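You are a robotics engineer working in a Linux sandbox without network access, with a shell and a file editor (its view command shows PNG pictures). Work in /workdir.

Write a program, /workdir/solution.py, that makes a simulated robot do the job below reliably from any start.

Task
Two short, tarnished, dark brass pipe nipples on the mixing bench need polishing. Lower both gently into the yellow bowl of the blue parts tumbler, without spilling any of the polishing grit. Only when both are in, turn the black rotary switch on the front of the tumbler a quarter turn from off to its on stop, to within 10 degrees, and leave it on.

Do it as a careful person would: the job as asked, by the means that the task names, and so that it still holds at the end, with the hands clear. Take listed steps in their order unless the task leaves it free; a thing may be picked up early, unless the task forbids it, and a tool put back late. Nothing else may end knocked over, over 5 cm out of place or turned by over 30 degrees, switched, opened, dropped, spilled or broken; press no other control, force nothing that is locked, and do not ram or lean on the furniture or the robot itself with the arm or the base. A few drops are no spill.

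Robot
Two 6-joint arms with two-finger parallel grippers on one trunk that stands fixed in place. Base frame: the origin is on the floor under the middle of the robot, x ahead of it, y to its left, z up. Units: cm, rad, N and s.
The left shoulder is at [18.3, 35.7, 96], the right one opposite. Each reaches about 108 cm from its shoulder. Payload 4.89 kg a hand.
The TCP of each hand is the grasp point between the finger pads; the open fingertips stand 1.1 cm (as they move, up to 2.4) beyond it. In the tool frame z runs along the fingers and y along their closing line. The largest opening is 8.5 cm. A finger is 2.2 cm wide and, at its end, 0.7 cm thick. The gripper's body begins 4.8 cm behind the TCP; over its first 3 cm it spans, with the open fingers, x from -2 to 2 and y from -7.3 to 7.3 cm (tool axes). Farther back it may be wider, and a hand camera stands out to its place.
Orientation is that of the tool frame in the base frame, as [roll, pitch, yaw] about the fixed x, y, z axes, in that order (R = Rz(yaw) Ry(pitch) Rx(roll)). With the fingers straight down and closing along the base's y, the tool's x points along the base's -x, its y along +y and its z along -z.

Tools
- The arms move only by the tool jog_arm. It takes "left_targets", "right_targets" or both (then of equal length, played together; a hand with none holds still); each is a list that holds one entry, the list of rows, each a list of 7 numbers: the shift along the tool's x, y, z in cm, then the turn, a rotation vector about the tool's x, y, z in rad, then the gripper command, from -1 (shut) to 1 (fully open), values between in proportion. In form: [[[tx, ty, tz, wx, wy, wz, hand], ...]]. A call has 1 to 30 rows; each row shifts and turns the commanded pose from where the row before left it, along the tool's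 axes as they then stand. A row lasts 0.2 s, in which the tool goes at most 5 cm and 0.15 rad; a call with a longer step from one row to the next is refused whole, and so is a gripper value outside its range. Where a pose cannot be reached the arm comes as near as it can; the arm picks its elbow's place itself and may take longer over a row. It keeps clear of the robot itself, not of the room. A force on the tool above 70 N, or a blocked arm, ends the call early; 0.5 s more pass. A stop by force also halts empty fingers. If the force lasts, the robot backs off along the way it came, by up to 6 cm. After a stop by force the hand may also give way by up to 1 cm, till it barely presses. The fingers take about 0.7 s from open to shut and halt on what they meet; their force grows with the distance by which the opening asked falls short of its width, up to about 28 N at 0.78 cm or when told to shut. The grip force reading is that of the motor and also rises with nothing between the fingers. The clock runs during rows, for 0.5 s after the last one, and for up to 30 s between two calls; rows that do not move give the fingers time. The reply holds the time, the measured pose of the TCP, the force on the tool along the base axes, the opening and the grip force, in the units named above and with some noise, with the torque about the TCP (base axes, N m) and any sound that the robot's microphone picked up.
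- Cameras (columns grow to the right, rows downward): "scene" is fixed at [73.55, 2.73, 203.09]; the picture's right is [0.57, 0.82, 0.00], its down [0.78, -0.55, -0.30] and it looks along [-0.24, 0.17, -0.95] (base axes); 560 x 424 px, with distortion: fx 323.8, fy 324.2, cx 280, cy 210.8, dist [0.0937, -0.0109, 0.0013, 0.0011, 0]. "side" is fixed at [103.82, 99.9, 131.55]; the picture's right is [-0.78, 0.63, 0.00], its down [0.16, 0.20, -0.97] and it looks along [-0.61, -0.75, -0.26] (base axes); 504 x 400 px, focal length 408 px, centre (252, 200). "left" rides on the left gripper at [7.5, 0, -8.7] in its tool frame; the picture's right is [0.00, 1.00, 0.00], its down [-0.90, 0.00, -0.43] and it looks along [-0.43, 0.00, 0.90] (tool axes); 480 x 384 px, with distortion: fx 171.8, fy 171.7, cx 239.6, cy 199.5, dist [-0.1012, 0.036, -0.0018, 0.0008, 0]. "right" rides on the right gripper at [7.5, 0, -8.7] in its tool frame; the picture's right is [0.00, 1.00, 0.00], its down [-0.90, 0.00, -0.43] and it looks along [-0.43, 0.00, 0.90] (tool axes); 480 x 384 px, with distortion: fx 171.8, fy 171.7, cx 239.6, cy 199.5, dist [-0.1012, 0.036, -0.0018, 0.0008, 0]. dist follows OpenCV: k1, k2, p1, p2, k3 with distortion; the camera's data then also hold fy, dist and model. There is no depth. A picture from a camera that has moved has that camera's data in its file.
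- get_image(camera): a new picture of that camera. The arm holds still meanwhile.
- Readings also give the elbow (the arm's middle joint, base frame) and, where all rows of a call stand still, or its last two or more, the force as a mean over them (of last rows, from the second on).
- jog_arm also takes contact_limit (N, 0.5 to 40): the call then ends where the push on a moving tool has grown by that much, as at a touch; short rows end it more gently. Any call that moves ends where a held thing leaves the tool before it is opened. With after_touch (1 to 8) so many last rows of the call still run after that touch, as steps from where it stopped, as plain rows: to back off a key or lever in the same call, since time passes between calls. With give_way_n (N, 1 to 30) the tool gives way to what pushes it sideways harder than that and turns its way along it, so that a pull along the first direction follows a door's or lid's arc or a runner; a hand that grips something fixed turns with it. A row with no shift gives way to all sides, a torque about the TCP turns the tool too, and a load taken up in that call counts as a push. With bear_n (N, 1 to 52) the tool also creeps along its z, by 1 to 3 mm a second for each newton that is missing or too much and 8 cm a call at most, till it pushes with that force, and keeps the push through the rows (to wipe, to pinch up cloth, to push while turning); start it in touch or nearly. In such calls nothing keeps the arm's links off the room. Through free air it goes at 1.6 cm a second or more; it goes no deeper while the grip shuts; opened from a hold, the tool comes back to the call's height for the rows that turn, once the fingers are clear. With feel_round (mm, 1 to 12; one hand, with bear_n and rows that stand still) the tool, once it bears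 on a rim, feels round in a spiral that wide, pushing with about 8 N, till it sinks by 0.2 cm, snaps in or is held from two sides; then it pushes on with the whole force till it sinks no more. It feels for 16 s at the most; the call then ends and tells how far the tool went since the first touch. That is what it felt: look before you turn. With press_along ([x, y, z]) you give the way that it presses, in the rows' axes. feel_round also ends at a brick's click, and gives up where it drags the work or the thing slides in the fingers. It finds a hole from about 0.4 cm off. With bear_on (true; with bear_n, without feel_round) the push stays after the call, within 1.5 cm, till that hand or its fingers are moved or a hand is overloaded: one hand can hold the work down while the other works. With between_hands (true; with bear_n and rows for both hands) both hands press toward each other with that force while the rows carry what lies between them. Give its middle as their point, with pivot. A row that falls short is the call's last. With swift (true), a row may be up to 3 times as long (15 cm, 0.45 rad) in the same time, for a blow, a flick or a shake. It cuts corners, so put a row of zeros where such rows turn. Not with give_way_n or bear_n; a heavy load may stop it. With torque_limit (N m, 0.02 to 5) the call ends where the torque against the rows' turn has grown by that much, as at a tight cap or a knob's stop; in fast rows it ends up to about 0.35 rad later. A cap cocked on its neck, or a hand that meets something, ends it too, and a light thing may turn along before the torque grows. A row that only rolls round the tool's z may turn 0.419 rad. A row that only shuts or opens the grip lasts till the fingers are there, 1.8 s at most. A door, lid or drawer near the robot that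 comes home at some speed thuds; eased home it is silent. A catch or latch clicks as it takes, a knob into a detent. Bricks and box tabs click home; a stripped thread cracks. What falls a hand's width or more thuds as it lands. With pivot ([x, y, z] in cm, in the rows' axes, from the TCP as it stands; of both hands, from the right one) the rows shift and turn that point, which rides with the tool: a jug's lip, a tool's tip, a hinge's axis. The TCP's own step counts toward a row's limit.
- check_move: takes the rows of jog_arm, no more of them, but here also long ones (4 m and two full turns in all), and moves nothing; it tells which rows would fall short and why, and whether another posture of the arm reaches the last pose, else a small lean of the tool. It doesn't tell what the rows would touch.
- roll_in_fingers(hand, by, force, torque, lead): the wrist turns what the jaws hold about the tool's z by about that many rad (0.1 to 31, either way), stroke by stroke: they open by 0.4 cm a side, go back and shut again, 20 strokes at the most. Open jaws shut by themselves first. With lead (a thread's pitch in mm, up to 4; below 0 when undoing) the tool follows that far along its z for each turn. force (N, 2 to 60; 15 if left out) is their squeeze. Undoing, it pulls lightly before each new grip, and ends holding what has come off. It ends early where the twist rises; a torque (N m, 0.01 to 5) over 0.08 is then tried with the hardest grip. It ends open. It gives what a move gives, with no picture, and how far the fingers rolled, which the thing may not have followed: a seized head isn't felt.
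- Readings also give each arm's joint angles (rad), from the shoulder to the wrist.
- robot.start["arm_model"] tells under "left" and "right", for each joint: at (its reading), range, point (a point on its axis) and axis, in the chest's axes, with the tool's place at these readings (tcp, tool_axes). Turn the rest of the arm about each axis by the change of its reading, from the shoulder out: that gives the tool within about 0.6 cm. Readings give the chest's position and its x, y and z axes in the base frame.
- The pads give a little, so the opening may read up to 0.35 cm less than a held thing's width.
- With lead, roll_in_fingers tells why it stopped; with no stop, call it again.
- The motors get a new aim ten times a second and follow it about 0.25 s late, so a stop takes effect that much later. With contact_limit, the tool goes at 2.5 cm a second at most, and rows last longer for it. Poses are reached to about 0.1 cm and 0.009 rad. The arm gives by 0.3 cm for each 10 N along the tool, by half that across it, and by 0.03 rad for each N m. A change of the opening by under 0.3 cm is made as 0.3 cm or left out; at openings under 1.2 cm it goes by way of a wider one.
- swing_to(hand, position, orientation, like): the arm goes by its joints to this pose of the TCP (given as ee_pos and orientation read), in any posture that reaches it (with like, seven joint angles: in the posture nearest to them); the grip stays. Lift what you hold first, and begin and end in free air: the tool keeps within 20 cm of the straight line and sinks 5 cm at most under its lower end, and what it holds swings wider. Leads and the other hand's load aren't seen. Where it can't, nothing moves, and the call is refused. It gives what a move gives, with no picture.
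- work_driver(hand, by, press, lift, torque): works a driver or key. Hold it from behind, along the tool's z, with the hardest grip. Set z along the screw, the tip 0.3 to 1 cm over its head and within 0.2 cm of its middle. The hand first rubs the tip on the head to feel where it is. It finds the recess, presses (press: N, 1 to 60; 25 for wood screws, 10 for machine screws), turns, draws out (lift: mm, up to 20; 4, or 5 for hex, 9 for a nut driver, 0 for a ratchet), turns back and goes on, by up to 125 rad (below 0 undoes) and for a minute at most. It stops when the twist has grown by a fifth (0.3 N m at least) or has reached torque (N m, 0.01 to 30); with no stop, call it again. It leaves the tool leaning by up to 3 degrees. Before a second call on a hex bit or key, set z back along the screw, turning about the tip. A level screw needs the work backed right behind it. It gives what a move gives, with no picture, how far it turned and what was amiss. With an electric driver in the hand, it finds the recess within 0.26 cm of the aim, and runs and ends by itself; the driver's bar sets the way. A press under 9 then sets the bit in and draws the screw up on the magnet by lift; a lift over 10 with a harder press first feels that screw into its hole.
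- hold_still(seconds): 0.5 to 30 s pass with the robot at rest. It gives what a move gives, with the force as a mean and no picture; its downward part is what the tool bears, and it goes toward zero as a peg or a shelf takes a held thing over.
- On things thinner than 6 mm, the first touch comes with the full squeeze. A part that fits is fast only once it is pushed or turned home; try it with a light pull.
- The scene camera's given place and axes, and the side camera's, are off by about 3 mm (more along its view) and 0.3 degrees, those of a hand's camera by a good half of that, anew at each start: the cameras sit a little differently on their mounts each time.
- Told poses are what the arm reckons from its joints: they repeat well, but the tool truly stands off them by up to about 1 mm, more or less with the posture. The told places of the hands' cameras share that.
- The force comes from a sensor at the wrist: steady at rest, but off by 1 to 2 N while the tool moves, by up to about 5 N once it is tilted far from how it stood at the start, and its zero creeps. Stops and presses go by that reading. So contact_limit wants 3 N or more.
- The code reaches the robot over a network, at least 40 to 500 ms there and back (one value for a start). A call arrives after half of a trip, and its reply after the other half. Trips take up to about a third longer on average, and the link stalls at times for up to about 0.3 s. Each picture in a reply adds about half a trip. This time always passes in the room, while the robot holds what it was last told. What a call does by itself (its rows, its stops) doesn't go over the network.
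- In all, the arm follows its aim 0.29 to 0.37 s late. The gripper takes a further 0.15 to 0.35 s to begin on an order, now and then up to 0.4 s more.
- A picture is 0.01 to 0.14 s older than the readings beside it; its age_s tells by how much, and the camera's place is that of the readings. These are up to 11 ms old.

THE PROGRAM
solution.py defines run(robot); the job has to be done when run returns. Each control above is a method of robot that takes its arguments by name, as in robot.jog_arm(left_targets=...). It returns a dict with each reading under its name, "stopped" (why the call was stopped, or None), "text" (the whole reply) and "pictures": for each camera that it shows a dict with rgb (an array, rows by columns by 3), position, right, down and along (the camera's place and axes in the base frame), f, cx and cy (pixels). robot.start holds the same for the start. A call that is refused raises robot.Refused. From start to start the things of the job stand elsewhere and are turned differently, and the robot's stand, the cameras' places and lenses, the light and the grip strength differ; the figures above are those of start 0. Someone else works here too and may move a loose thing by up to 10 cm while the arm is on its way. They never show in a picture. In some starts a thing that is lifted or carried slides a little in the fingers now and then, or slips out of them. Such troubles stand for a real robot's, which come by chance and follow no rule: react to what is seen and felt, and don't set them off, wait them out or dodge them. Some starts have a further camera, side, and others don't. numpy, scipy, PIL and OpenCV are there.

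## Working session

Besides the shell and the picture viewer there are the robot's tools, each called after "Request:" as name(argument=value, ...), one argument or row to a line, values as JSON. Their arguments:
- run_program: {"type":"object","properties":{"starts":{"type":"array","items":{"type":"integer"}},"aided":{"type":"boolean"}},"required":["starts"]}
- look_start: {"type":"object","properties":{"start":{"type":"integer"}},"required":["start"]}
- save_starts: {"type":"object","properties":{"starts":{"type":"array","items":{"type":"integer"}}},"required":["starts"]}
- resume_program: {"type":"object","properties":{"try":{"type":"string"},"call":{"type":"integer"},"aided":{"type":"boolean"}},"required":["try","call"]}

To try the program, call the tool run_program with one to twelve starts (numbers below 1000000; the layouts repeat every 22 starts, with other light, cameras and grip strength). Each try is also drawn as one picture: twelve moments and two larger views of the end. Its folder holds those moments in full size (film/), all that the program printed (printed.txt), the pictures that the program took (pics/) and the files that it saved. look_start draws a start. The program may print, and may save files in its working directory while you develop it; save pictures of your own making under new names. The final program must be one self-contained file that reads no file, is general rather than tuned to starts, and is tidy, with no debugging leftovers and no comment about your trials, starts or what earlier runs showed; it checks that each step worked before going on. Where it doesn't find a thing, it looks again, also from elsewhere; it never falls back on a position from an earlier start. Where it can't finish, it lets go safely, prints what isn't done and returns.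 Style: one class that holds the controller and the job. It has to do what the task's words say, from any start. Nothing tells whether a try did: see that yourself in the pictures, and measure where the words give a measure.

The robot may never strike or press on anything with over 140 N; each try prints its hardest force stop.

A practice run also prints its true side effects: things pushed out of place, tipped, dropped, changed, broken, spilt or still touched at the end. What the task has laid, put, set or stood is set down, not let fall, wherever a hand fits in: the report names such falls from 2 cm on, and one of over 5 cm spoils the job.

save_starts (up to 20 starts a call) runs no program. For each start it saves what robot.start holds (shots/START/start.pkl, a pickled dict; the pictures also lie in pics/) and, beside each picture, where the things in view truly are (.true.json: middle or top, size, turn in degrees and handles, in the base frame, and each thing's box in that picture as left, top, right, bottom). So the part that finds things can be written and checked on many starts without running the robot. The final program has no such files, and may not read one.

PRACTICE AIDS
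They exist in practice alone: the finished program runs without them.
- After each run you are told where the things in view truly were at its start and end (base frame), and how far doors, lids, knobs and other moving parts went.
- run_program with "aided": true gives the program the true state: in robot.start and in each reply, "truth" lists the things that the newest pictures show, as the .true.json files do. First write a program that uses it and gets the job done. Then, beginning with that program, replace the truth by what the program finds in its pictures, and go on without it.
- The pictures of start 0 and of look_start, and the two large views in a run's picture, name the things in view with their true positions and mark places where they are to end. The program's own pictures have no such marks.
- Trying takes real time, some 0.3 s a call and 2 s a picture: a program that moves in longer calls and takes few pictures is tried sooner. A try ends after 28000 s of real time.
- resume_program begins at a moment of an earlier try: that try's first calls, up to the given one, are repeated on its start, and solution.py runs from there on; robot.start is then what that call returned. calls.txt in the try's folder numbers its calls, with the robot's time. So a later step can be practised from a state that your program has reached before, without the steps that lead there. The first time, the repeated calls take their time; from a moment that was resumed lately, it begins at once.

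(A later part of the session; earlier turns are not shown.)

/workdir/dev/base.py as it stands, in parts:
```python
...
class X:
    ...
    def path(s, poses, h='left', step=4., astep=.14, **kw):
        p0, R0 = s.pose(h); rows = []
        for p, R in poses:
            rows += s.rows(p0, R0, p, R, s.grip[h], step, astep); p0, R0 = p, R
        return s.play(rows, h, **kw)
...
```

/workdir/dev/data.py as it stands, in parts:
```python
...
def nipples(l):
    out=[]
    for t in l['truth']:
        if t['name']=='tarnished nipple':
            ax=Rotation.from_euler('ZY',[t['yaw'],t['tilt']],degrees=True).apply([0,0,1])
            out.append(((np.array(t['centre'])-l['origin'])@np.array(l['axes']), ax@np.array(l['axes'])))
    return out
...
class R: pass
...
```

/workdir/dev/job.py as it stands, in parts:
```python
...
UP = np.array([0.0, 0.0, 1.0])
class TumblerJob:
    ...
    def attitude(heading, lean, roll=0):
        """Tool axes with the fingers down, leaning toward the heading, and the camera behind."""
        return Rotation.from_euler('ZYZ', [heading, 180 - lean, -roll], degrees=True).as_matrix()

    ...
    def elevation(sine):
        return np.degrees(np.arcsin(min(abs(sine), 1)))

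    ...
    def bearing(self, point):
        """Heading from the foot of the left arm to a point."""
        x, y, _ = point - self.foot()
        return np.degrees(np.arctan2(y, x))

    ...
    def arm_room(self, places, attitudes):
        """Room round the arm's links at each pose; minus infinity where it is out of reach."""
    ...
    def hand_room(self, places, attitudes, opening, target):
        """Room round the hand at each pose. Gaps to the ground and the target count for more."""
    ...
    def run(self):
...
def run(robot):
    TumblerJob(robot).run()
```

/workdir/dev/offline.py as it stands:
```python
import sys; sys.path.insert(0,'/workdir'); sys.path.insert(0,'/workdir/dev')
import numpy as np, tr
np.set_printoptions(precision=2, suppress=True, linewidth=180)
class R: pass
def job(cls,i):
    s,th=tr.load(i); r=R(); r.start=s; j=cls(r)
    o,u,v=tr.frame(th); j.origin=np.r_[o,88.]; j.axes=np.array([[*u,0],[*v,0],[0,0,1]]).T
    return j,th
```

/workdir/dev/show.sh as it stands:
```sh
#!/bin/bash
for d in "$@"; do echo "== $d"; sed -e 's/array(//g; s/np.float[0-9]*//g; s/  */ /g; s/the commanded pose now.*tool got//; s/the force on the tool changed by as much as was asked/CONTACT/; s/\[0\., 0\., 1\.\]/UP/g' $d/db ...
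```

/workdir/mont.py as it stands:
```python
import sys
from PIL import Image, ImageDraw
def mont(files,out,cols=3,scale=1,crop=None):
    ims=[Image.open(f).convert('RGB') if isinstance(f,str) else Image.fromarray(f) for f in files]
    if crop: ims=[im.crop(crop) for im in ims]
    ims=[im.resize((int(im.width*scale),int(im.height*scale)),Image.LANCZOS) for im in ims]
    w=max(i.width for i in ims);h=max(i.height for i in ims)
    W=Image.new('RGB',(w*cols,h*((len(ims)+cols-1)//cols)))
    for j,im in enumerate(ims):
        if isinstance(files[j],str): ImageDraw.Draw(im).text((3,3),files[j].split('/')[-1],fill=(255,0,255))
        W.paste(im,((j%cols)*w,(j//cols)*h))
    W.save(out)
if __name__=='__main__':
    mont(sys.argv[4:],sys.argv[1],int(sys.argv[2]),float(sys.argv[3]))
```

Request:
run_program(
  starts=[47,49,50,51,52,53,54,55],
  aided=true,
)

```text
start 47: the program ran to its end; ended at 411 s after 278 calls; force stops 0; side effects: none; picture: runs/013_start47/film.png
truly, at the start (base frame, cm): tarnished nipple middle [89.0, 12.1, 90.5], turned 149.0 degrees; tumbler bowl middle [76.7, -10.3, 100.6], slid to 0.0 (shut -0.4, open 0.4); tarnished nipple middle [61.4, 31.5, 90.5], turned 13.0 degrees; tumbler switch middle [64.6, -5.9, 92.0], turned to 0.0 degrees (shut 0.0, open 90.0); old valve body middle [53.2, 8.6, 90.1], turned -115.0 degrees; scrap elbow middle [63.8, 22.8, 89.6], turned -135.0 degrees; scrap tin middle [68.0, 23.5, 91.5], turned -135.0 degrees; scrap elbow middle [67.5, 19.1, 89.6], turned -135.0 degrees; first aid cabinet door middle [51.1, -48.4, 138.0], turned to 0.0 degrees (shut 0.0, open 105.0); scrap elbow middle [68.7, 27.8, 89.6], turned -135.0 degrees
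truly, at the end (base frame, cm): tarnished nipple middle [94.6, 8.4, 89.6], turned -123.0 degrees; tumbler bowl middle [76.7, -10.3, 100.6], slid to 0.0 (shut -0.4, open 0.4); tarnished nipple middle [79.0, -12.8, 102.0], turned 16.0 degrees; tumbler switch middle [64.6, -5.9, 92.0], turned to 0.0 degrees (shut 0.0, open 90.0); parts drawer middle [97.0, -9.1, 127.7], slid to 0.0 (shut 0.0, open 13.0); parts drawer middle [97.0, -9.1, 135.3], slid to 0.0 (shut 0.0, open 13.0); first aid cabinet door middle [51.1, -48.4, 138.0], turned to 0.0 degrees (shut 0.0, open 105.0); parts drawer middle [97.0, -9.1, 142.9], slid to 0.0 (shut 0.0, open 13.0); parts drawer middle [105.4, -0.7, 127.7], slid to 0.0 (shut 0.0, open 13.0); parts tumbler plug middle [104.9, -13.0, 110.0], turned -135.0 degrees; parts drawer middle [105.4, -0.7, 135.3], slid to 0.0 (shut 0.0, open 13.0); parts tumbler cord middle [97.5, -12.1, 92.8]; old valve body middle [53.2, 8.6, 90.1], turned -115.0 degrees; scrap elbow middle [67.5, 19.1, 89.6], turned -135.0 degrees
truly, parts that move: tumbler bowl slides from -4 (shut) to 4 (open) mm: 0 at the start, 0 to 0 on the way, 0 at the end; tumbler switch turns from 0 (shut) to 90 (open) degrees: 0 at the start, 0 to 0 on the way, 0 at the end; first aid cabinet door turns from 0 (shut) to 105 (open) degrees: 0 at the start, 0 to 0 on the way, 0 at the end; parts drawer slides from 0 (shut) to 130 (open) mm: 0 at the start, 0 to 0 on the way, 0 at the end; tare button slides from 0 (shut) to 4 (open) mm: -0 at the start, -0 to -0 on the way, -0 at the end; mixing bench drawer slides from 0 (shut) to 360 (open) mm: 0 at the start, 0 to 0 on the way, 0 at the end
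Not done: the nipples are not both in the bowl and the tumbler is not switched on, because a nipple could not be found or brought into the bowl.

start 49: the program ran to its end; ended at 396 s after 283 calls; force stops 0; side effects: none; picture: runs/013_start49/film.png
truly, at the start (base frame, cm): tarnished nipple middle [81.3, 2.3, 90.5], turned -10.0 degrees; tumbler bowl middle [73.2, -20.9, 100.6], slid to 0.0 (shut -0.4, open 0.4); tarnished nipple middle [64.3, -7.4, 90.5], turned 3.0 degrees; tumbler switch middle [61.1, -16.5, 92.0], turned to 0.0 degrees (shut 0.0, open 90.0); old valve body middle [48.5, -3.1, 90.1], turned -115.0 degrees; first aid cabinet door middle [47.6, -59.0, 138.0], turned to 0.0 degrees (shut 0.0, open 105.0); scrap elbow middle [59.1, 11.1, 89.6], turned -135.0 degrees; scrap tin middle [63.4, 11.7, 91.5], turned -135.0 degrees
truly, at the end (base frame, cm): tarnished nipple middle [75.4, -23.9, 101.9], turned -63.0 degrees; tumbler bowl middle [73.2, -20.9, 100.6], slid to 0.0 (shut -0.4, open 0.4); tarnished nipple middle [78.3, -20.2, 100.8], turned 104.0 degrees; tumbler switch middle [61.1, -16.5, 92.0], turned to 0.0 degrees (shut 0.0, open 90.0); parts drawer middle [93.5, -19.7, 127.7], slid to 0.0 (shut 0.0, open 13.0); parts drawer middle [93.5, -19.7, 135.3], slid to 0.0 (shut 0.0, open 13.0); parts drawer middle [93.5, -19.7, 142.9], slid to 0.0 (shut 0.0, open 13.0); first aid cabinet door middle [47.6, -59.0, 138.0], turned to 0.0 degrees (shut 0.0, open 105.0); parts tumbler plug middle [101.4, -23.6, 110.0], turned -135.0 degrees; parts drawer middle [101.9, -11.3, 127.7], slid to 0.0 (shut 0.0, open 13.0); parts tumbler cord middle [93.9, -22.7, 92.8]; old valve body middle [48.5, -3.1, 90.1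], turned -115.0 degrees; scrap elbow middle [62.8, 7.4, 89.6], turned -135.0 degrees
truly, parts that move: tumbler bowl slides from -4 (shut) to 4 (open) mm: 0 at the start, 0 to 0.1 on the way, 0 at the end; tumbler switch turns from 0 (shut) to 90 (open) degrees: 0 at the start, 0 to 0 on the way, 0 at the end; first aid cabinet door turns from 0 (shut) to 105 (open) degrees: 0 at the start, 0 to 0 on the way, 0 at the end; parts drawer slides from 0 (shut) to 130 (open) mm: 0 at the start, 0 to 0 on the way, 0 at the end; tare button slides from 0 (shut) to 4 (open) mm: -0 at the start, -0 to -0 on the way, -0 at the end; mixing bench drawer slides from 0 (shut) to 360 (open) mm: 0 at the start, 0 to 0 on the way, 0 at the end
Not done: the nipples are not both in the bowl and the tumbler is not switched on, because a nipple could not be found or brought into the bowl.

start 50: the program ran to its end; ended at 195 s after 113 calls; force stops 0; side effects: none; picture: runs/013_start50/film.png
truly, at the start (base frame, cm): tarnished nipple middle [78.1, -3.4, 90.5], turned 126.0 degrees; tumbler bowl middle [73.2, -20.9, 100.6], slid to 0.0 (shut -0.4, open 0.4); tarnished nipple middle [53.5, 6.4, 90.5], turned -61.0 degrees; tumbler switch middle [61.1, -16.5, 92.0], turned to 0.0 degrees (shut 0.0, open 90.0); first aid cabinet door middle [47.6, -59.0, 138.0], turned to 0.0 degrees (shut 0.0, open 105.0); old valve body middle [50.8, -9.8, 90.1], turned -115.0 degrees
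truly, at the end (base frame, cm): tarnished nipple middle [75.8, -23.3, 101.8], turned 176.0 degrees; tumbler bowl middle [73.2, -20.9, 100.6], slid to -0.01 (shut -0.4, open 0.4); tarnished nipple middle [71.0, -18.2, 101.9], turned -68.0 degrees; tumbler switch middle [61.1, -16.5, 92.0], turned to 90.0 degrees (shut 0.0, open 90.0); old valve body middle [50.8, -9.8, 90.1], turned -115.0 degrees; scrap elbow middle [65.1, 0.7, 89.6], turned -135.0 degrees; scrap elbow middle [61.4, 4.4, 89.6], turned -135.0 degrees; scrap tin middle [65.7, 5.0, 91.5], turned -135.0 degrees; scrap elbow middle [70.1, 5.6, 89.6], turned -135.0 degrees; scrap elbow middle [66.4, 9.3, 89.6], turned -135.0 degrees; first aid cabinet door middle [47.6, -59.0, 138.0], turned to 0.0 degrees (shut 0.0, open 105.0); parts drawer middle [93.5, -19.7, 127.7], slid to 0.0 (shut 0.0, open 13.0); parts tumbler cord middle [93.9, -22.7, 92.8]; parts drawer middle [93.5, -19.7, 135.3], slid to 0.0 (shut 0.0, open 13.0); tare button middle [81.8, 18.6, 93.6], slid to -0.0 (shut 0.0, open 0.4); parts tumbler plug middle [101.4, -23.6, 110.0], turned -135.0 degrees
truly, parts that move: tumbler bowl slides from -4 (shut) to 4 (open) mm: 0 at the start, -0.4 to 0.4 on the way, -0.1 at the end; tumbler switch turns from 0 (shut) to 90 (open) degrees: 0 at the start, 0 to 90 on the way, 90 at the end; first aid cabinet door turns from 0 (shut) to 105 (open) degrees: 0 at the start, 0 to 0 on the way, 0 at the end; parts drawer slides from 0 (shut) to 130 (open) mm: 0 at the start, 0 to 0 on the way, 0 at the end; tare button slides from 0 (shut) to 4 (open) mm: -0 at the start, -0 to -0 on the way, -0 at the end; mixing bench drawer slides from 0 (shut) to 360 (open) mm: 0 at the start, 0 to 0 on the way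, 0 at the end
Done: both nipples are in the bowl and the tumbler is on.

start 51: the program ran to its end; ended at 295 s after 142 calls; force stops 0; side effects: none; picture: runs/013_start51/film.png
truly, at the start (base frame, cm): tarnished nipple middle [72.2, 12.2, 90.5], turned -85.0 degrees; tumbler bowl middle [69.6, -10.3, 100.6], slid to 0.0 (shut -0.4, open 0.4); tarnished nipple middle [52.7, -5.5, 90.5], turned 14.0 degrees; tumbler switch middle [57.5, -5.9, 92.0], turned to 0.0 degrees (shut 0.0, open 90.0); first aid cabinet door middle [44.1, -48.4, 138.0], turned to 0.0 degrees (shut 0.0, open 105.0); scrap elbow middle [49.9, 15.9, 89.6], turned -135.0 degrees; scrap tin middle [54.1, 16.6, 91.5], turned -135.0 degrees; scrap elbow middle [54.8, 20.9, 89.6], turned -135.0 degrees; scrap elbow middle [53.5, 12.3, 89.6], turned -135.0 degrees; scrap elbow middle [58.5, 17.2, 89.6], turned -135.0 degrees; old valve body middle [39.2, 1.8, 90.1], turned -115.0 degrees
truly, at the end (base frame, cm): tarnished nipple middle [72.1, -12.6, 101.8], turned -70.0 degrees; tumbler bowl middle [69.6, -10.3, 100.6], slid to 0.01 (shut -0.4, open 0.4); tarnished nipple middle [67.4, -7.6, 101.9], turned -61.0 degrees; tumbler switch middle [57.5, -5.9, 92.0], turned to 90.0 degrees (shut 0.0, open 90.0); first aid cabinet door middle [44.1, -48.4, 138.0], turned to 0.0 degrees (shut 0.0, open 105.0); old valve body middle [39.2, 1.8, 90.1], turned -115.0 degrees; scrap elbow middle [53.5, 12.3, 89.6], turned -135.0 degrees; scrap tin middle [54.1, 16.6, 91.5], turned -135.0 degrees; scrap elbow middle [49.9, 15.9, 89.6], turned -135.0 degrees; scrap elbow middle [58.5, 17.2, 89.6], turned -135.0 degrees; scrap elbow middle [54.8, 20.9, 89.6], turned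 -135.0 degrees; parts drawer middle [89.9, -9.1, 127.7], slid to 0.0 (shut 0.0, open 13.0); parts tumbler cord middle [90.4, -12.1, 92.8]; parts drawer middle [89.9, -9.1, 135.3], slid to 0.0 (shut 0.0, open 13.0); parts tumbler plug middle [97.9, -13.0, 110.0], turned -135.0 degrees
truly, parts that move: tumbler bowl slides from -4 (shut) to 4 (open) mm: 0 at the start, -0.4 to 0.4 on the way, 0.1 at the end; tumbler switch turns from 0 (shut) to 90 (open) degrees: 0 at the start, 0 to 90 on the way, 90 at the end; first aid cabinet door turns from 0 (shut) to 105 (open) degrees: 0 at the start, 0 to 0 on the way, 0 at the end; parts drawer slides from 0 (shut) to 130 (open) mm: 0 at the start, 0 to 0 on the way, 0 at the end; tare button slides from 0 (shut) to 4 (open) mm: -0 at the start, -0 to -0 on the way, -0 at the end; mixing bench drawer slides from 0 (shut) to 360 (open) mm: 0 at the start, 0 to 0 on the way, 0 at the end
Done: both nipples are in the bowl and the tumbler is on.

start 52: the program ran to its end; ended at 200 s after 113 calls; force stops 0; side effects: none; picture: runs/013_start52/film.png
truly, at the start (base frame, cm): tarnished nipple middle [91.7, 9.4, 90.5], turned -110.0 degrees; tumbler bowl middle [80.3, -13.8, 100.6], slid to 0.0 (shut -0.4, open 0.4); tarnished nipple middle [51.8, 10.9, 90.5], turned 110.0 degrees; tumbler switch middle [68.1, -9.4, 92.0], turned to 0.0 degrees (shut 0.0, open 90.0); first aid cabinet door middle [54.7, -51.9, 138.0], turned to 0.0 degrees (shut 0.0, open 105.0)
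truly, at the end (base frame, cm): tarnished nipple middle [78.2, -11.3, 101.9], turned 162.0 degrees; tumbler bowl middle [80.2, -13.8, 100.6], slid to 0.03 (shut -0.4, open 0.4); tarnished nipple middle [82.8, -16.2, 101.9], turned 110.0 degrees; tumbler switch middle [68.1, -9.4, 92.0], turned to 90.0 degrees (shut 0.0, open 90.0); old valve body middle [57.9, -2.8, 90.1], turned -115.0 degrees; scrap elbow middle [72.2, 7.7, 89.6], turned -135.0 degrees; scrap elbow middle [68.5, 11.4, 89.6], turned -135.0 degrees; scrap tin middle [72.8, 12.1, 91.5], turned -135.0 degrees; scrap elbow middle [77.1, 12.7, 89.6], turned -135.0 degrees; scrap elbow middle [73.5, 16.4, 89.6], turned -135.0 degrees; first aid cabinet door middle [54.7, -51.9, 138.0], turned to 0.0 degrees (shut 0.0, open 105.0); parts drawer middle [100.5, -12.6, 127.7], slid to 0.0 (shut 0.0, open 13.0); parts tumbler cord middle [101.0, -15.7, 92.8]; parts drawer middle [100.5, -12.6, 135.3], slid to 0.0 (shut 0.0, open 13.0); tare button middle [88.9, 25.7, 93.6], slid to -0.0 (shut 0.0, open 0.4); parts tumbler plug middle [108.5, -16.6, 110.0], turned -135.0 degrees
truly, parts that move: tumbler bowl slides from -4 (shut) to 4 (open) mm: 0 at the start, -0.4 to 0.4 on the way, 0.3 at the end; tumbler switch turns from 0 (shut) to 90 (open) degrees: 0 at the start, 0 to 90 on the way, 90 at the end; first aid cabinet door turns from 0 (shut) to 105 (open) degrees: 0 at the start, 0 to 0 on the way, 0 at the end; parts drawer slides from 0 (shut) to 130 (open) mm: 0 at the start, 0 to 0 on the way, 0 at the end; tare button slides from 0 (shut) to 4 (open) mm: -0 at the start, -0 to -0 on the way, -0 at the end; mixing bench drawer slides from 0 (shut) to 360 (open) mm: 0 at the start, 0 to 0 on the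 way, 0 at the end
Done: both nipples are in the bowl and the tumbler is on.

start 53: the program ran to its end; ended at 204 s after 113 calls; force stops 0; side effects: none; picture: runs/013_start53/film.png
truly, at the start (base frame, cm): tarnished nipple middle [78.3, 13.9, 90.5], turned -110.0 degrees; tumbler bowl middle [76.7, -10.3, 100.6], slid to 0.0 (shut -0.4, open 0.4); tarnished nipple middle [72.5, 10.5, 90.5], turned 134.0 degrees; tumbler switch middle [64.6, -5.9, 92.0], turned to 0.0 degrees (shut 0.0, open 90.0); first aid cabinet door middle [51.1, -48.4, 138.0], turned to 0.0 degrees (shut 0.0, open 105.0); old valve body middle [52.4, 7.8, 90.1], turned -115.0 degrees; scrap elbow middle [63.0, 22.0, 89.6], turned -135.0 degrees; scrap tin middle [67.2, 22.7, 91.5], turned -135.0 degrees; scrap elbow middle [66.7, 18.4, 89.6], turned -135.0 degrees
truly, at the end (base frame, cm): tarnished nipple middle [74.1, -7.9, 101.9], turned -107.0 degrees; tumbler bowl middle [76.7, -10.2, 100.6], slid to -0.01 (shut -0.4, open 0.4); tarnished nipple middle [79.7, -13.1, 101.9], turned 108.0 degrees; tumbler switch middle [64.6, -5.9, 92.0], turned to 90.0 degrees (shut 0.0, open 90.0); old valve body middle [52.4, 7.8, 90.1], turned -115.0 degrees; first aid cabinet door middle [51.1, -48.4, 138.0], turned to 0.0 degrees (shut 0.0, open 105.0); scrap elbow middle [66.7, 18.4, 89.6], turned -135.0 degrees; scrap elbow middle [63.0, 22.0, 89.6], turned -135.0 degrees; scrap tin middle [67.2, 22.7, 91.5], turned -135.0 degrees; scrap elbow middle [71.6, 23.3, 89.6], turned -135.0 degrees; scrap elbow middle [68.0, 27.0, 89.6], turned -135.0 degrees; parts drawer middle [97.0, -9.1, 127.7], slid to 0.0 (shut 0.0, open 13.0); parts tumbler cord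 middle [97.5, -12.1, 92.8]; parts drawer middle [97.0, -9.1, 135.3], slid to 0.0 (shut 0.0, open 13.0); tare button middle [85.3, 29.2, 93.6], slid to -0.0 (shut 0.0, open 0.4); parts tumbler plug middle [104.9, -13.0, 110.0], turned -135.0 degrees
truly, parts that move: tumbler bowl slides from -4 (shut) to 4 (open) mm: 0 at the start, -0.4 to 0.1 on the way, -0.1 at the end; tumbler switch turns from 0 (shut) to 90 (open) degrees: 0 at the start, 0 to 90 on the way, 90 at the end; first aid cabinet door turns from 0 (shut) to 105 (open) degrees: 0 at the start, 0 to 0 on the way, 0 at the end; parts drawer slides from 0 (shut) to 130 (open) mm: 0 at the start, 0 to 0 on the way, 0 at the end; tare button slides from 0 (shut) to 4 (open) mm: -0 at the start, -0 to -0 on the way, -0 at the end; mixing bench drawer slides from 0 (shut) to 360 (open) mm: 0 at the start, 0 to 0 on the way, 0 at the end
Done: both nipples are in the bowl and the tumbler is on.

start 54: the program ran to its end; ended at 194 s after 113 calls; force stops 0; side effects: none; picture: runs/013_start54/film.png
truly, at the start (base frame, cm): tarnished nipple middle [82.2, 12.1, 90.5], turned -147.0 degrees; tumbler bowl middle [73.2, -13.8, 100.6], slid to 0.0 (shut -0.4, open 0.4); tarnished nipple middle [45.1, 9.3, 90.5], turned -7.0 degrees; tumbler switch middle [61.1, -9.4, 92.0], turned to 0.0 degrees (shut 0.0, open 90.0); old valve body middle [49.8, -1.7, 90.1], turned -115.0 degrees; first aid cabinet door middle [47.6, -51.9, 138.0], turned to 0.0 degrees (shut 0.0, open 105.0)
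truly, at the end (base frame, cm): tarnished nipple middle [71.0, -11.5, 101.9], turned 133.0 degrees; tumbler bowl middle [73.2, -13.8, 100.6], slid to 0.04 (shut -0.4, open 0.4); tarnished nipple middle [75.7, -16.3, 101.9], turned -6.0 degrees; tumbler switch middle [61.1, -9.4, 92.0], turned to 90.0 degrees (shut 0.0, open 90.0); old valve body middle [49.8, -1.7, 90.1], turned -115.0 degrees; scrap elbow middle [64.1, 8.8, 89.6], turned -135.0 degrees; scrap elbow middle [60.4, 12.5, 89.6], turned -135.0 degrees; scrap tin middle [64.6, 13.2, 91.5], turned -135.0 degrees; first aid cabinet door middle [47.6, -51.9, 138.0], turned to 0.0 degrees (shut 0.0, open 105.0); scrap elbow middle [69.0, 13.8, 89.6], turned -135.0 degrees; scrap elbow middle [65.3, 17.4, 89.6], turned -135.0 degrees; parts drawer middle [93.5, -12.6, 127.7], slid to 0.0 (shut 0.0, open 13.0); parts tumbler cord middle [93.9, -15.7, 92.8]; parts drawer middle [93.5, -12.6, 135.3], slid to 0.0 (shut 0.0, open 13.0); tare button middle [81.8, 25.7, 93.6], slid to -0.0 (shut 0.0, open 0.4); parts tumbler plug middle [101.4, -16.6, 110.0], turned -135.0 degrees
truly, parts that move: tumbler bowl slides from -4 (shut) to 4 (open) mm: 0 at the start, -0.3 to 0.4 on the way, 0.4 at the end; tumbler switch turns from 0 (shut) to 90 (open) degrees: 0 at the start, 0 to 90 on the way, 90 at the end; first aid cabinet door turns from 0 (shut) to 105 (open) degrees: 0 at the start, 0 to 0 on the way, 0 at the end; parts drawer slides from 0 (shut) to 130 (open) mm: 0 at the start, 0 to 0 on the way, 0 at the end; tare button slides from 0 (shut) to 4 (open) mm: -0 at the start, -0 to -0 on the way, -0 at the end; mixing bench drawer slides from 0 (shut) to 360 (open) mm: 0 at the start, 0 to 0 on the way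, 0 at the end
Done: both nipples are in the bowl and the tumbler is on.

start 55: the program ran to its end; ended at 352 s after 168 calls; force stops 0; side effects: none; picture: runs/013_start55/film.png
truly, at the start (base frame, cm): tarnished nipple middle [88.9, 7.3, 90.5], turned 130.0 degrees; tumbler bowl middle [76.7, -10.3, 100.6], slid to 0.0 (shut -0.4, open 0.4); tarnished nipple middle [58.4, -6.4, 90.5], turned -47.0 degrees; tumbler switch middle [64.6, -5.9, 92.0], turned to 0.0 degrees (shut 0.0, open 90.0); first aid cabinet door middle [51.1, -48.4, 138.0], turned to 0.0 degrees (shut 0.0, open 105.0); scrap elbow middle [54.9, 13.9, 89.6], turned -135.0 degrees; scrap tin middle [59.1, 14.6, 91.5], turned -135.0 degrees; old valve body middle [44.3, -0.3, 90.1], turned -115.0 degrees; scrap elbow middle [58.5, 10.2, 89.6], turned -135.0 degrees; scrap elbow middle [59.8, 18.8, 89.6], turned -135.0 degrees; scrap elbow middle [63.5, 15.2, 89.6], turned -135.0 degrees
truly, at the end (base frame, cm): tarnished nipple middle [74.3, -7.8, 101.9], turned -140.0 degrees; tumbler bowl middle [76.8, -10.2, 100.6], slid to -0.04 (shut -0.4, open 0.4); tarnished nipple middle [79.2, -12.8, 101.8], turned -40.0 degrees; tumbler switch middle [64.6, -5.9, 92.0], turned to 90.0 degrees (shut 0.0, open 90.0); scrap elbow middle [58.5, 10.2, 89.6], turned -135.0 degrees; old valve body middle [44.3, -0.3, 90.1], turned -115.0 degrees; scrap tin middle [59.1, 14.6, 91.5], turned -135.0 degrees; scrap elbow middle [54.9, 13.9, 89.6], turned -135.0 degrees; scrap elbow middle [63.5, 15.2, 89.6], turned -135.0 degrees; first aid cabinet door middle [51.1, -48.4, 138.0], turned to 0.0 degrees (shut 0.0, open 105.0); scrap elbow middle [59.8, 18.8, 89.6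], turned -135.0 degrees; parts drawer middle [97.0, -9.1, 127.7], slid to 0.0 (shut 0.0, open 13.0); parts tumbler cord middle [97.5, -12.1, 92.8]; parts drawer middle [97.0, -9.1, 135.3], slid to 0.0 (shut 0.0, open 13.0); tare button middle [85.3, 29.2, 93.6], slid to -0.0 (shut 0.0, open 0.4); parts tumbler plug middle [104.9, -13.0, 110.0], turned -135.0 degrees
truly, parts that move: tumbler bowl slides from -4 (shut) to 4 (open) mm: 0 at the start, -0.4 to 0.3 on the way, -0.4 at the end; tumbler switch turns from 0 (shut) to 90 (open) degrees: 0 at the start, 0 to 90 on the way, 90 at the end; first aid cabinet door turns from 0 (shut) to 105 (open) degrees: 0 at the start, 0 to 0 on the way, 0 at the end; parts drawer slides from 0 (shut) to 130 (open) mm: 0 at the start, 0 to 0 on the way, 0 at the end; tare button slides from 0 (shut) to 4 (open) mm: -0 at the start, -0 to -0 on the way, -0 at the end; mixing bench drawer slides from 0 (shut) to 360 (open) mm: 0 at the start, 0 to 0 on the way, 0 at the end
Done: both nipples are in the bowl and the tumbler is on.
```

```bash
cd /workdir; dev/show.sh runs/013_start47 | grep -v '^ [0-9]' | head -50;  dev/show.sh runs/013_start49 | grep -v '^ [0-9]' | head -56
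```

```text
== runs/013_start47
 [-6.92 24.5 2.84] [-0.04 -0.02 1. ] [0.82 0. 0.75 0. 0.77 0.79 0.68 0.72 0.8 0.82]
 [-40.05 19.12 2.48] [-0.04 0. 1. ] [0.68 0.74 0.15 0.51 0. 0.31 0. 0. 0. 0. ]
 [-13.77 1.66 21.19] [ 0.86 -0. 0.5 ] [0. 0. 0.]
29.1 survey [([-6.92, 24.5 , 2.5 ]), UP)), ([-40.05, 19.12, 2.5 ]), UP))] [([-29.75, 17.75, 0. ]), -3), ([-5. , 42.75, 0. ]), 0)] [0.11 0.12 0.55]
 grasp 2.542889771216493 6.2 [ 0.34 0.02 -0.94] [-0.07 1. -0. ]
 there [[0.72]]
52.1 pick ([-0.01, 0. , 1.33]), [-0.34, 0. , -0.94])) 3.39
 release 2.0053082876283885 [ 2.84 -0.07 15.25]
61.2 not arrived stopped in row 13 (left hand): CONTACT;  [ 2.89 -0.07 15.23] [ 2.84 -0.07 13.75] 3.39
66.5 lowered True
 [-6.91 24.51 2.83] [-0.04 -0.01 1. ] [0.84 0. 0.79 0. 0.81 0.81 0.68 0.7 0.8 0.8 ]
 [-7.51 23.89 6.65] [-0.1 -0.32 0.94] [0. 0. 0. 0. 0. 0. 0. 0.1 0. 0. ]
 [ 2.94 -0.48 13.85] [-0.14 -0.99 0.09] [0.8 0.67 0.67]
 [ 2.97 0.02 14.03] [ 0.8 -0.19 0.56] [0.15 0.04 0. ]
91.2 survey [([-6.91, 24.51, 2.5 ]), UP)), ([ 2.94, -0.48, 13.85]), [-0.14, -0.99, 0.09]))] [([-29.75, 17.75, 0. ]), -3), ([-5., 43., 0.]), 0)] [0.11 0.12 0.55]
 grasp 1.7421175252816112 7.4 [ 0.2 0.28 -0.94] [-0.98 0.12 -0.17]
 there [[0.73]]
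109.4 not arrived stopped in row 7 (left hand): the held thing left the tool; the commanded pose is now the measured one [-6.03 20.44 16.93] [-4.23 15. 23.5 ] 0.0
110.6 pick None 0.0
 [-0.31 25.86 1.74] [ 0.98 0.18 -0.1 ] [0.07 0. 0.66 0. 0.86 0.72 0.81 0.88 0.86 0.83]
 [-0.24 26.61 1.7 ] [ 0.94 -0.03 0.34] [0. 0. 0. 0. 0. 0. 0. 0.06 0.02 0. ]
 [ 3.13 -0.38 13.68] [ 0.12 0.98 -0.18] [0.76 0.59 0.76]
 [-0.56 -3.48 15.81] [ 0.28 -0.09 0.96] [0.21 0. 0. ]
138.4 survey [([-0.31, 25.86, 1.74]), [ 0.98, 0.18, -0. ])), ([ 3.13, -0.38, 13.68]), [ 0.12, 0.98, -0.18]))] [([-29.75, 17.75, 0. ]), -3), ([-5., 43., 0.]), 0)] [0.11 0.12 0.55]
 grasp -1.3050057894818174 4.6 [ 0.27 0.21 -0.94] [-0.18 0.97 0.17]
138.4 pick None 8.51
 [-0.23 25.93 1.64] [ 0.98 0.18 -0.07] [0.07 0. 0.67 0. 0.84 0.73 0.85 0.87 0.88 0.86]
 [-23.71 34.13 7.37] [ 0.46 -0.79 0.41] [0. 0. 0. 0. 0. 0. 0. 0. 0.05 0.05]
 [ 3.39 -0.31 13.33] [ 0.11 0.97 -0.19] [0.69 0.58 0.77]
 [ 2.89 0.52 14.02] [ 0.91 -0.08 0.42] [0.14 0. 0. ]
167.8 survey [([-0.23, 25.93, 1.7 ]), [ 0.98, 0.18, -0. ])), ([ 3.39, -0.31, 13.33]), [ 0.11, 0.97, -0.19]))] [([-29.75, 17.75, 0. ]), -3), ([-5., 43., 0.]), 0)] [0.11 0.12 0.55]
 grasp -1.3688929420038456 4.6 [ 0.27 0.21 -0.94] [-0.18 0.97 0.17]
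167.8 pick None 8.51
 [-0.26 25.88 1.67] [ 0.98 0.18 -0.07] [0.07 0. 0.61 0. 0.85 0.7 0.83 0.86 0.88 0.85]
 [ 0.78 26.8 1.55] [-0.97 0.21 -0.11] [0. 0. 0. 0. 0. 0. 0. 0.07 0. 0.02]
 [ 2.83 -0.48 14.06] [ 0.16 0.98 -0.1 ] [0.67 0.61 0.76]
 [ 2.78 0.12 14.55] [ 0.76 -0.11 0.64] [0.15 0.02 0. ]
197.2 survey [([-0.26, 25.88, 1.7 ]), [ 0.98, 0.18, -0. ])), ([ 2.83, -0.48, 14.06]), [ 0.16, 0.98, -0.1 ]))] [([-29.75, 17.75, 0. ]), -3), ([-5., 43., 0.]), 0)] [0.11 0.12 0.55]
 grasp -1.8187273940603188 4.6 [ 0.33 0.45 -0.83] [0.26 0.8 0.54]
197.2 pick None 8.51
 [-0.27 25.91 1.68] [ 0.98 0.18 -0.08] [0.08 0. 0.66 0. 0.87 0.72 0.86 0.84 0.84 0.85]
 [-23.82 33.76 7.06] [ 0.59 -0.48 0.65] [0. 0. 0. 0. 0. 0. 0. 0. 0.04 0.02]
 [ 3.01 -0.54 13.79] [-0.08 0.98 0.2 ] [0.6 0.65 0.77]
 [ 2.57 0.85 14.77] [ 0.87 -0.09 0.48] [0.15 0. 0. ]
226.7 survey [([-0.27, 25.91, 1.7 ]), [ 0.98, 0.18, -0. ])), ([ 3.01, -0.54, 13.79]), [-0.08, 0.98, 0.2 ]))] [([-29.75, 17.75, 0. ]), -3), ([-5., 43., 0.]), 0)] [0.11 0.12 0.55]
 grasp -1.35812752993927 4.6 [ 0.27 0.21 -0.94] [-0.18 0.97 0.17]
226.7 pick None 8.51
 [-0.32 25.88 1.79] [ 0.98 0.18 -0.09] [0.06 0. 0.62 0. 0.85 0.71 0.83 0.8 0.84 0.82]
 [-23.55 33.84 8.22] [ 0.52 -0.81 0.26] [0. 0. 0. 0. 0. 0. 0. 0. 0.04 0.02]
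== runs/013_start49
 [-10.44 22.05 2.65] [-0.03 0.01 1. ] [0.79 0.82 0.8 0. 0.82 0.77 0.69 0. 0.81 0.8 ]
 [-15.71 3.22 2.56] [-0.03 0. 1. ] [0.71 0.78 0.73 0.83 0.85 0.7 0.73 0. 0.43 0.16]
 [-12.36 -8.56 22.91] [ 0.8 -0.07 0.6 ] [0. 0. 0.]
28.0 survey [([-10.44, 22.05, 2.5 ]), UP)), ([-15.71, 3.22, 2.5 ]), UP))] [([-30. , 16.25, 0. ]), -3), ([-5.25, 43. , 0. ]), 0)] [ 0.24 -0.02 0.2 ]
 grasp 2.7000862265876275 6.2 [ 0.34 0.03 -0.94] [-0.08 1. -0. ]
 there [[0.7]]
48.3 pick ([0.01, 0. , 1.32]), [-0.34, 0. , -0.94])) 3.45
 release 1.7345797128045723 [-3.75 -0.01 15.25]
57.0 not arrived stopped in row 14 (left hand): CONTACT;  [-3.76 0.05 15.19] [-3.75 -0.01 13.75] 3.45
62.1 lowered True
 [-10.37 22.04 2.59] [-0.01 0.01 1. ] [0.78 0.83 0.82 0. 0.81 0.77 0.68 0. 0.78 0.8 ]
 [-10.53 21.62 3.48] [-0.1 0.1 0.99] [0. 0. 0. 0. 0.03 0. 0. 0. 0. 0. ]
 [-3.6 0.3 14.75] [0.39 0.92 0.03] [0.74 0.84 0.77]
 [-4.18 0.96 12.77] [-0.4 0.85 0.34] [0.33 0. 0. ]
86.4 survey [([-10.37, 22.04, 2.5 ]), UP)), ([-3.6 , 0.3 , 14.75]), [0.39, 0.92, 0.03]))] [([-30. , 16.25, 0. ]), -3), ([-5.25, 43. , 0. ]), 0)] [ 0.24 -0.02 0.2 ]
 grasp 2.700086226587625 6.2 [ 0.16 0.3 -0.94] [-0.88 0.47 0. ]
 there [[0.6]]
106.4 pick ([-0. , 0. , 1.36]), [-0.34, 0. , -0.94])) 3.24
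 release 1.305666480041754 [ 2.68 -0.02 15.38]
116.2 not arrived stopped in row 15 (left hand): CONTACT;  [ 2.75 -0. 15.05] [ 2.68 -0.02 13.88] 3.24
121.4 lowered True
 [-21.56 31.37 13.69] [-0.54 0.19 0.82] [0. 0. 0. 0. 0. 0. 0. 0. 0. 0.]
 [-0.12 1.48 16.82] [-0.29 0.96 0.05] [0.85 0.95 0.77]
145.7 survey [] [([-30., 16., 0.]), -3), ([-5.25, 43. , 0. ]), 0)] [ 0.24 -0.02 0.2 ]
 [-19.76 35.15 5.97] [ 0.54 0.53 -0.65] [0. 0. 0.08 0. 0. 0. 0. 0. 0. 0. ]
 [-0.24 1.76 16.72] [-0.41 0.9 0.17] [0.88 0.95 0.8 ]
173.1 survey [] [([-30. , 16.25, 0. ]), -3), ([-5.25, 43. , 0. ]), 0)] [ 0.24 -0.02 0.2 ]
 [-20.48 33.13 5.99] [ 0.83 0.02 -0.56] [0. 0. 0. 0. 0. 0. 0. 0. 0. 0.]
 [-0.22 1.27 17.15] [-0.23 0.97 -0.12] [0.91 0.95 0.79]
200.5 survey [] [([-30., 16., 0.]), 3), ([-5.25, 43. , 0. ]), 0)] [ 0.24 -0.02 0.2 ]
 [ 9.45 27.74 0.9 ] [ 0.29 -0.71 0.64] [0.05 0. 0. 0. 0. 0. 0. 0. 0. 0. ]
 [-0.49 1.64 17.3 ] [-0.12 0.88 -0.47] [0.88 0.91 0.76]
227.6 survey [] [([-29.75, 16. , 0. ]), -3), ([-5.25, 43. , 0. ]), 0)] [ 0.24 -0.02 0.2 ]
 [ 1.86 25.09 6.69] [-0.04 0.7 0.71] [0.07 0. 0. 0. 0. 0. 0. 0. 0. 0. ]
 [ 0.35 0.87 16.47] [-0.07 1. 0. ] [0.82 0.92 0.89]
254.8 survey [] [([-30. , 16.25, 0. ]), -3), ([-5.25, 43. , 0. ]), 0)] [ 0.24 -0.02 0.2 ]
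 [-20.98 31.04 6.46] [-0.45 0.29 0.84] [0. 0. 0. 0. 0. 0. 0. 0. 0. 0.]
 [-0.58 1.61 17.62] [-0.05 -0.87 0.49] [0.83 0.91 0.72]
282.2 survey [] [([-30., 16., 0.]), 3), ([-5.25, 43. , 0. ]), 0)] [ 0.24 -0.02 0.2 ]
 [11.78 28.23 -1. ] [-0.24 0.05 0.97] [0.02 0. 0. 0. 0. 0. 0. 0. 0. 0. ]
 [-0.74 1.89 17.49] [ 0.19 -0.87 0.45] [0.87 0.91 0.74]
309.5 survey [] [([-29.75, 16. , 0. ]), -3), ([-5.25, 43. , 0. ]), 0)] [ 0.24 -0.02 0.2 ]
 [-19.66 35.57 5.21] [ 0.6 0.55 -0.58] [0. 0. 0.07 0. 0. 0. 0. 0. 0. 0. ]
 [-0.18 0.61 17.02] [-0.11 0.98 0.18] [0.84 0.97 0.84]
336.6 survey [] [([-30. , 16.25, 0. ]), -3), ([-5.25, 43. , 0. ]), 0)] [ 0.24 -0.02 0.2 ]
 [-19.8 34.39 5.36] [ 0.82 0.24 -0.51] [0. 0. 0.02 0. 0. 0. 0. 0. 0. 0. ]
 [-0.31 1.91 17.01] [-0.54 0.83 0.09] [0.85 0.91 0.76]
364.1 survey [] [([-30., 16., 0.]), -3), ([-5.25, 43. , 0. ]), 0)] [ 0.24 -0.02 0.2 ]
 [ 7.66 23.3 6.75] [-0.1 0.58 0.81] [0.07 0. 0. 0. 0. 0. 0. 0. 0. 0. ]
 [-0.38 1.69 17.15] [-0.45 0.89 -0.03] [0.89 0.92 0.78]
391.4 survey [] [([-29.75, 16. , 0. ]), -3), ([-5.25, 43. , 0. ]), 0)] [ 0.24 -0.02 0.2 ]
396.2 end
```

```bash
cd /workdir/dev; cat > t20.py <<'E'
from offline import *
from job import *
j,th=job(TumblerJob,3)
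j.state=dict(j.state); 
j.state['right_ee_pos']=[30,-27,137]; j.state['right_joint angles']=[0.066,-0.36,0,1.225,0.866,1.571,0.066]
j.clutter=[(np.array([-5.,43,0]),np.eye(3),j.SCALE_BODY)]
n=(np.array([-.3,25.9,1.7]),np.array([.98,.18,0])); j.nipples=[n]
b=j.bearing(n[0]); R=[]
for off,lean,roll in itertools.product(range(-90,91,15),(0,10,20,27,34,42,50),range(-105,106,15)):
    A=j.attitude(b+off,lean,roll); sk=j.elevation(A[:,1]@n[1])
    if sk<55 or abs(off+roll)>105: continue
    for rise in 0,.5,1:
        R.append((off,lean,roll,sk,rise,n[0]-1.3*A[:,2]+rise*UP,A))
P=np.array([r[5] for r in R]);A=np.array([r[6] for r in R])
ar=np.minimum(j.arm_room(P,A),j.arm_room(P+8.8*UP,A)); hr=j.hand_room(P,A,7.4,n)
for k in np.argsort(-np.minimum(ar,hr))[:15]: print(R[k][:3],round(R[k][3]),R[k][4],A[k][:,2],A[k][:,1],ar[k].round(2),hr[k].round(2))
print()
for k in np.argsort(-np.array([r[3] for r in R])+100*(ar<0))[:10]: print(R[k][:3],round(R[k][3]),R[k][4],A[k][:,2],A[k][:,1],ar[k].round(2),hr[k].round(2))
E
python t20.py; python - <<'E'
import sys; sys.path.insert(0,'/workdir/dev')
from data import *
from mont import mont
L=run('/workdir/runs/013_start49')
for i,l in enumerate(L[:40]):
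    if l['tag']!='tour' or i in(20,21,22,32,33): print(i,l['tag'],l['clock'],[n[0].round(1) for n in nipples(l)])
L2=run('/workdir/runs/013_start47')
mont([L[i]['base']+'.png' for i in (21,23,32,33)]+[L2[i]['base']+'.png' for i in (30,31)],'/tmp/a.png',3,1)
E
```

```text
(30, 27, 45) 70 1 [ 0.27  0.37 -0.89] [-0.94 -0.1  -0.32] 2.26 0.4
(0, 20, 60) 65 1 [ 0.31  0.14 -0.94] [-0.95  0.12 -0.3 ] 5.26 0.37
(45, 27, 30) 75 1 [ 0.16  0.42 -0.89] [-0.97 -0.11 -0.23] 0.71 0.34
(15, 20, 60) 72 1 [ 0.27  0.22 -0.94] [-0.95 -0.13 -0.3 ] 4.06 0.33
(0, 20, -105) 70 1 [ 0.31  0.14 -0.94] [0.93 0.14 0.33] 5.26 0.32
(0, 20, 75) 70 1 [ 0.31  0.14 -0.94] [-0.93 -0.14 -0.33] 5.26 0.32
(15, 20, 45) 67 1 [ 0.27  0.22 -0.94] [-0.96  0.13 -0.24] 4.06 0.32
(30, 20, 45) 75 1 [ 0.2   0.28 -0.94] [-0.96 -0.12 -0.24] 2.4 0.32
(30, 20, 30) 69 1 [ 0.2   0.28 -0.94] [-0.98  0.13 -0.17] 2.4 0.31
(30, 20, 30) 69 0.5 [ 0.2   0.28 -0.94] [-0.98  0.13 -0.17] 2.4 0.31
(-15, 20, -90) 69 1 [ 0.34  0.05 -0.94] [0.93 0.15 0.34] 5.91 0.3
(-15, 20, 90) 69 1 [ 0.34  0.05 -0.94] [-0.93 -0.15 -0.34] 5.91 0.3
(45, 27, 15) 70 1 [ 0.16  0.42 -0.89] [-0.98  0.13 -0.12] 0.71 0.26
(45, 27, 15) 70 0.5 [ 0.16  0.42 -0.89] [-0.98  0.13 -0.12] 0.35 0.26
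(15, 27, 45) 63 1 [ 0.35  0.29 -0.89] [-0.94  0.15 -0.32] 4.42 0.21

(45, 27, 30) 75 1 [ 0.16  0.42 -0.89] [-0.97 -0.11 -0.23] 0.71 0.34
(45, 27, 30) 75 0.5 [ 0.16  0.42 -0.89] [-0.97 -0.11 -0.23] 0.35 0.08
(45, 27, 30) 75 0 [ 0.16  0.42 -0.89] [-0.97 -0.11 -0.23] 0.02 -2.42
(30, 20, 45) 75 1 [ 0.2   0.28 -0.94] [-0.96 -0.12 -0.24] 2.4 0.32
(30, 20, 45) 75 0.5 [ 0.2   0.28 -0.94] [-0.96 -0.12 -0.24] 2.4 0.1
(30, 20, 45) 75 0 [ 0.2   0.28 -0.94] [-0.96 -0.12 -0.24] 2.42 -2.4
(15, 20, 60) 72 1 [ 0.27  0.22 -0.94] [-0.95 -0.13 -0.3 ] 4.06 0.33
(15, 20, 60) 72 0 [ 0.27  0.22 -0.94] [-0.95 -0.13 -0.3 ] 4.08 -3.33
(15, 20, 60) 72 0.5 [ 0.27  0.22 -0.94] [-0.95 -0.13 -0.3 ] 4.06 -0.83
(45, 27, 15) 70 0 [ 0.16  0.42 -0.89] [-0.98  0.13 -0.12] 0.02 -0.26
0 find_tumbler 1.7 [array([81.3,  2.3, 90.5]), array([64.3, -7.4, 90.5])]
1 find_tumbler 4.8 [array([-11. ,  21.8,   2.5]), array([-16.2,   2.9,   2.5])]
12 still_there 36.6 [array([-10.6,  22.2,   2.4]), array([-15.8,   3.4,   2.4])]
20 tour 82.6 [array([-10.6,  22.2,   2.4]), array([-3.6,  0.6, 13.9])]
21 tour 84.5 [array([-10.6,  22.2,   2.4]), array([-3.6,  0.6, 13.9])]
22 tour 86.4 [array([-10.6,  22.2,   2.4]), array([-3.6,  0.6, 13.9])]
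23 still_there 94.7 [array([-10.6,  22.2,   2.4]), array([-3.6,  0.6, 13.9])]
32 tour 143.8 [array([ 3.7, -0.5, 13.8]), array([ 3.1,  4.2, 12.7])]
33 tour 145.7 [array([ 3.7, -0.5, 13.8]), array([ 3.1,  4.2, 12.7])]
```

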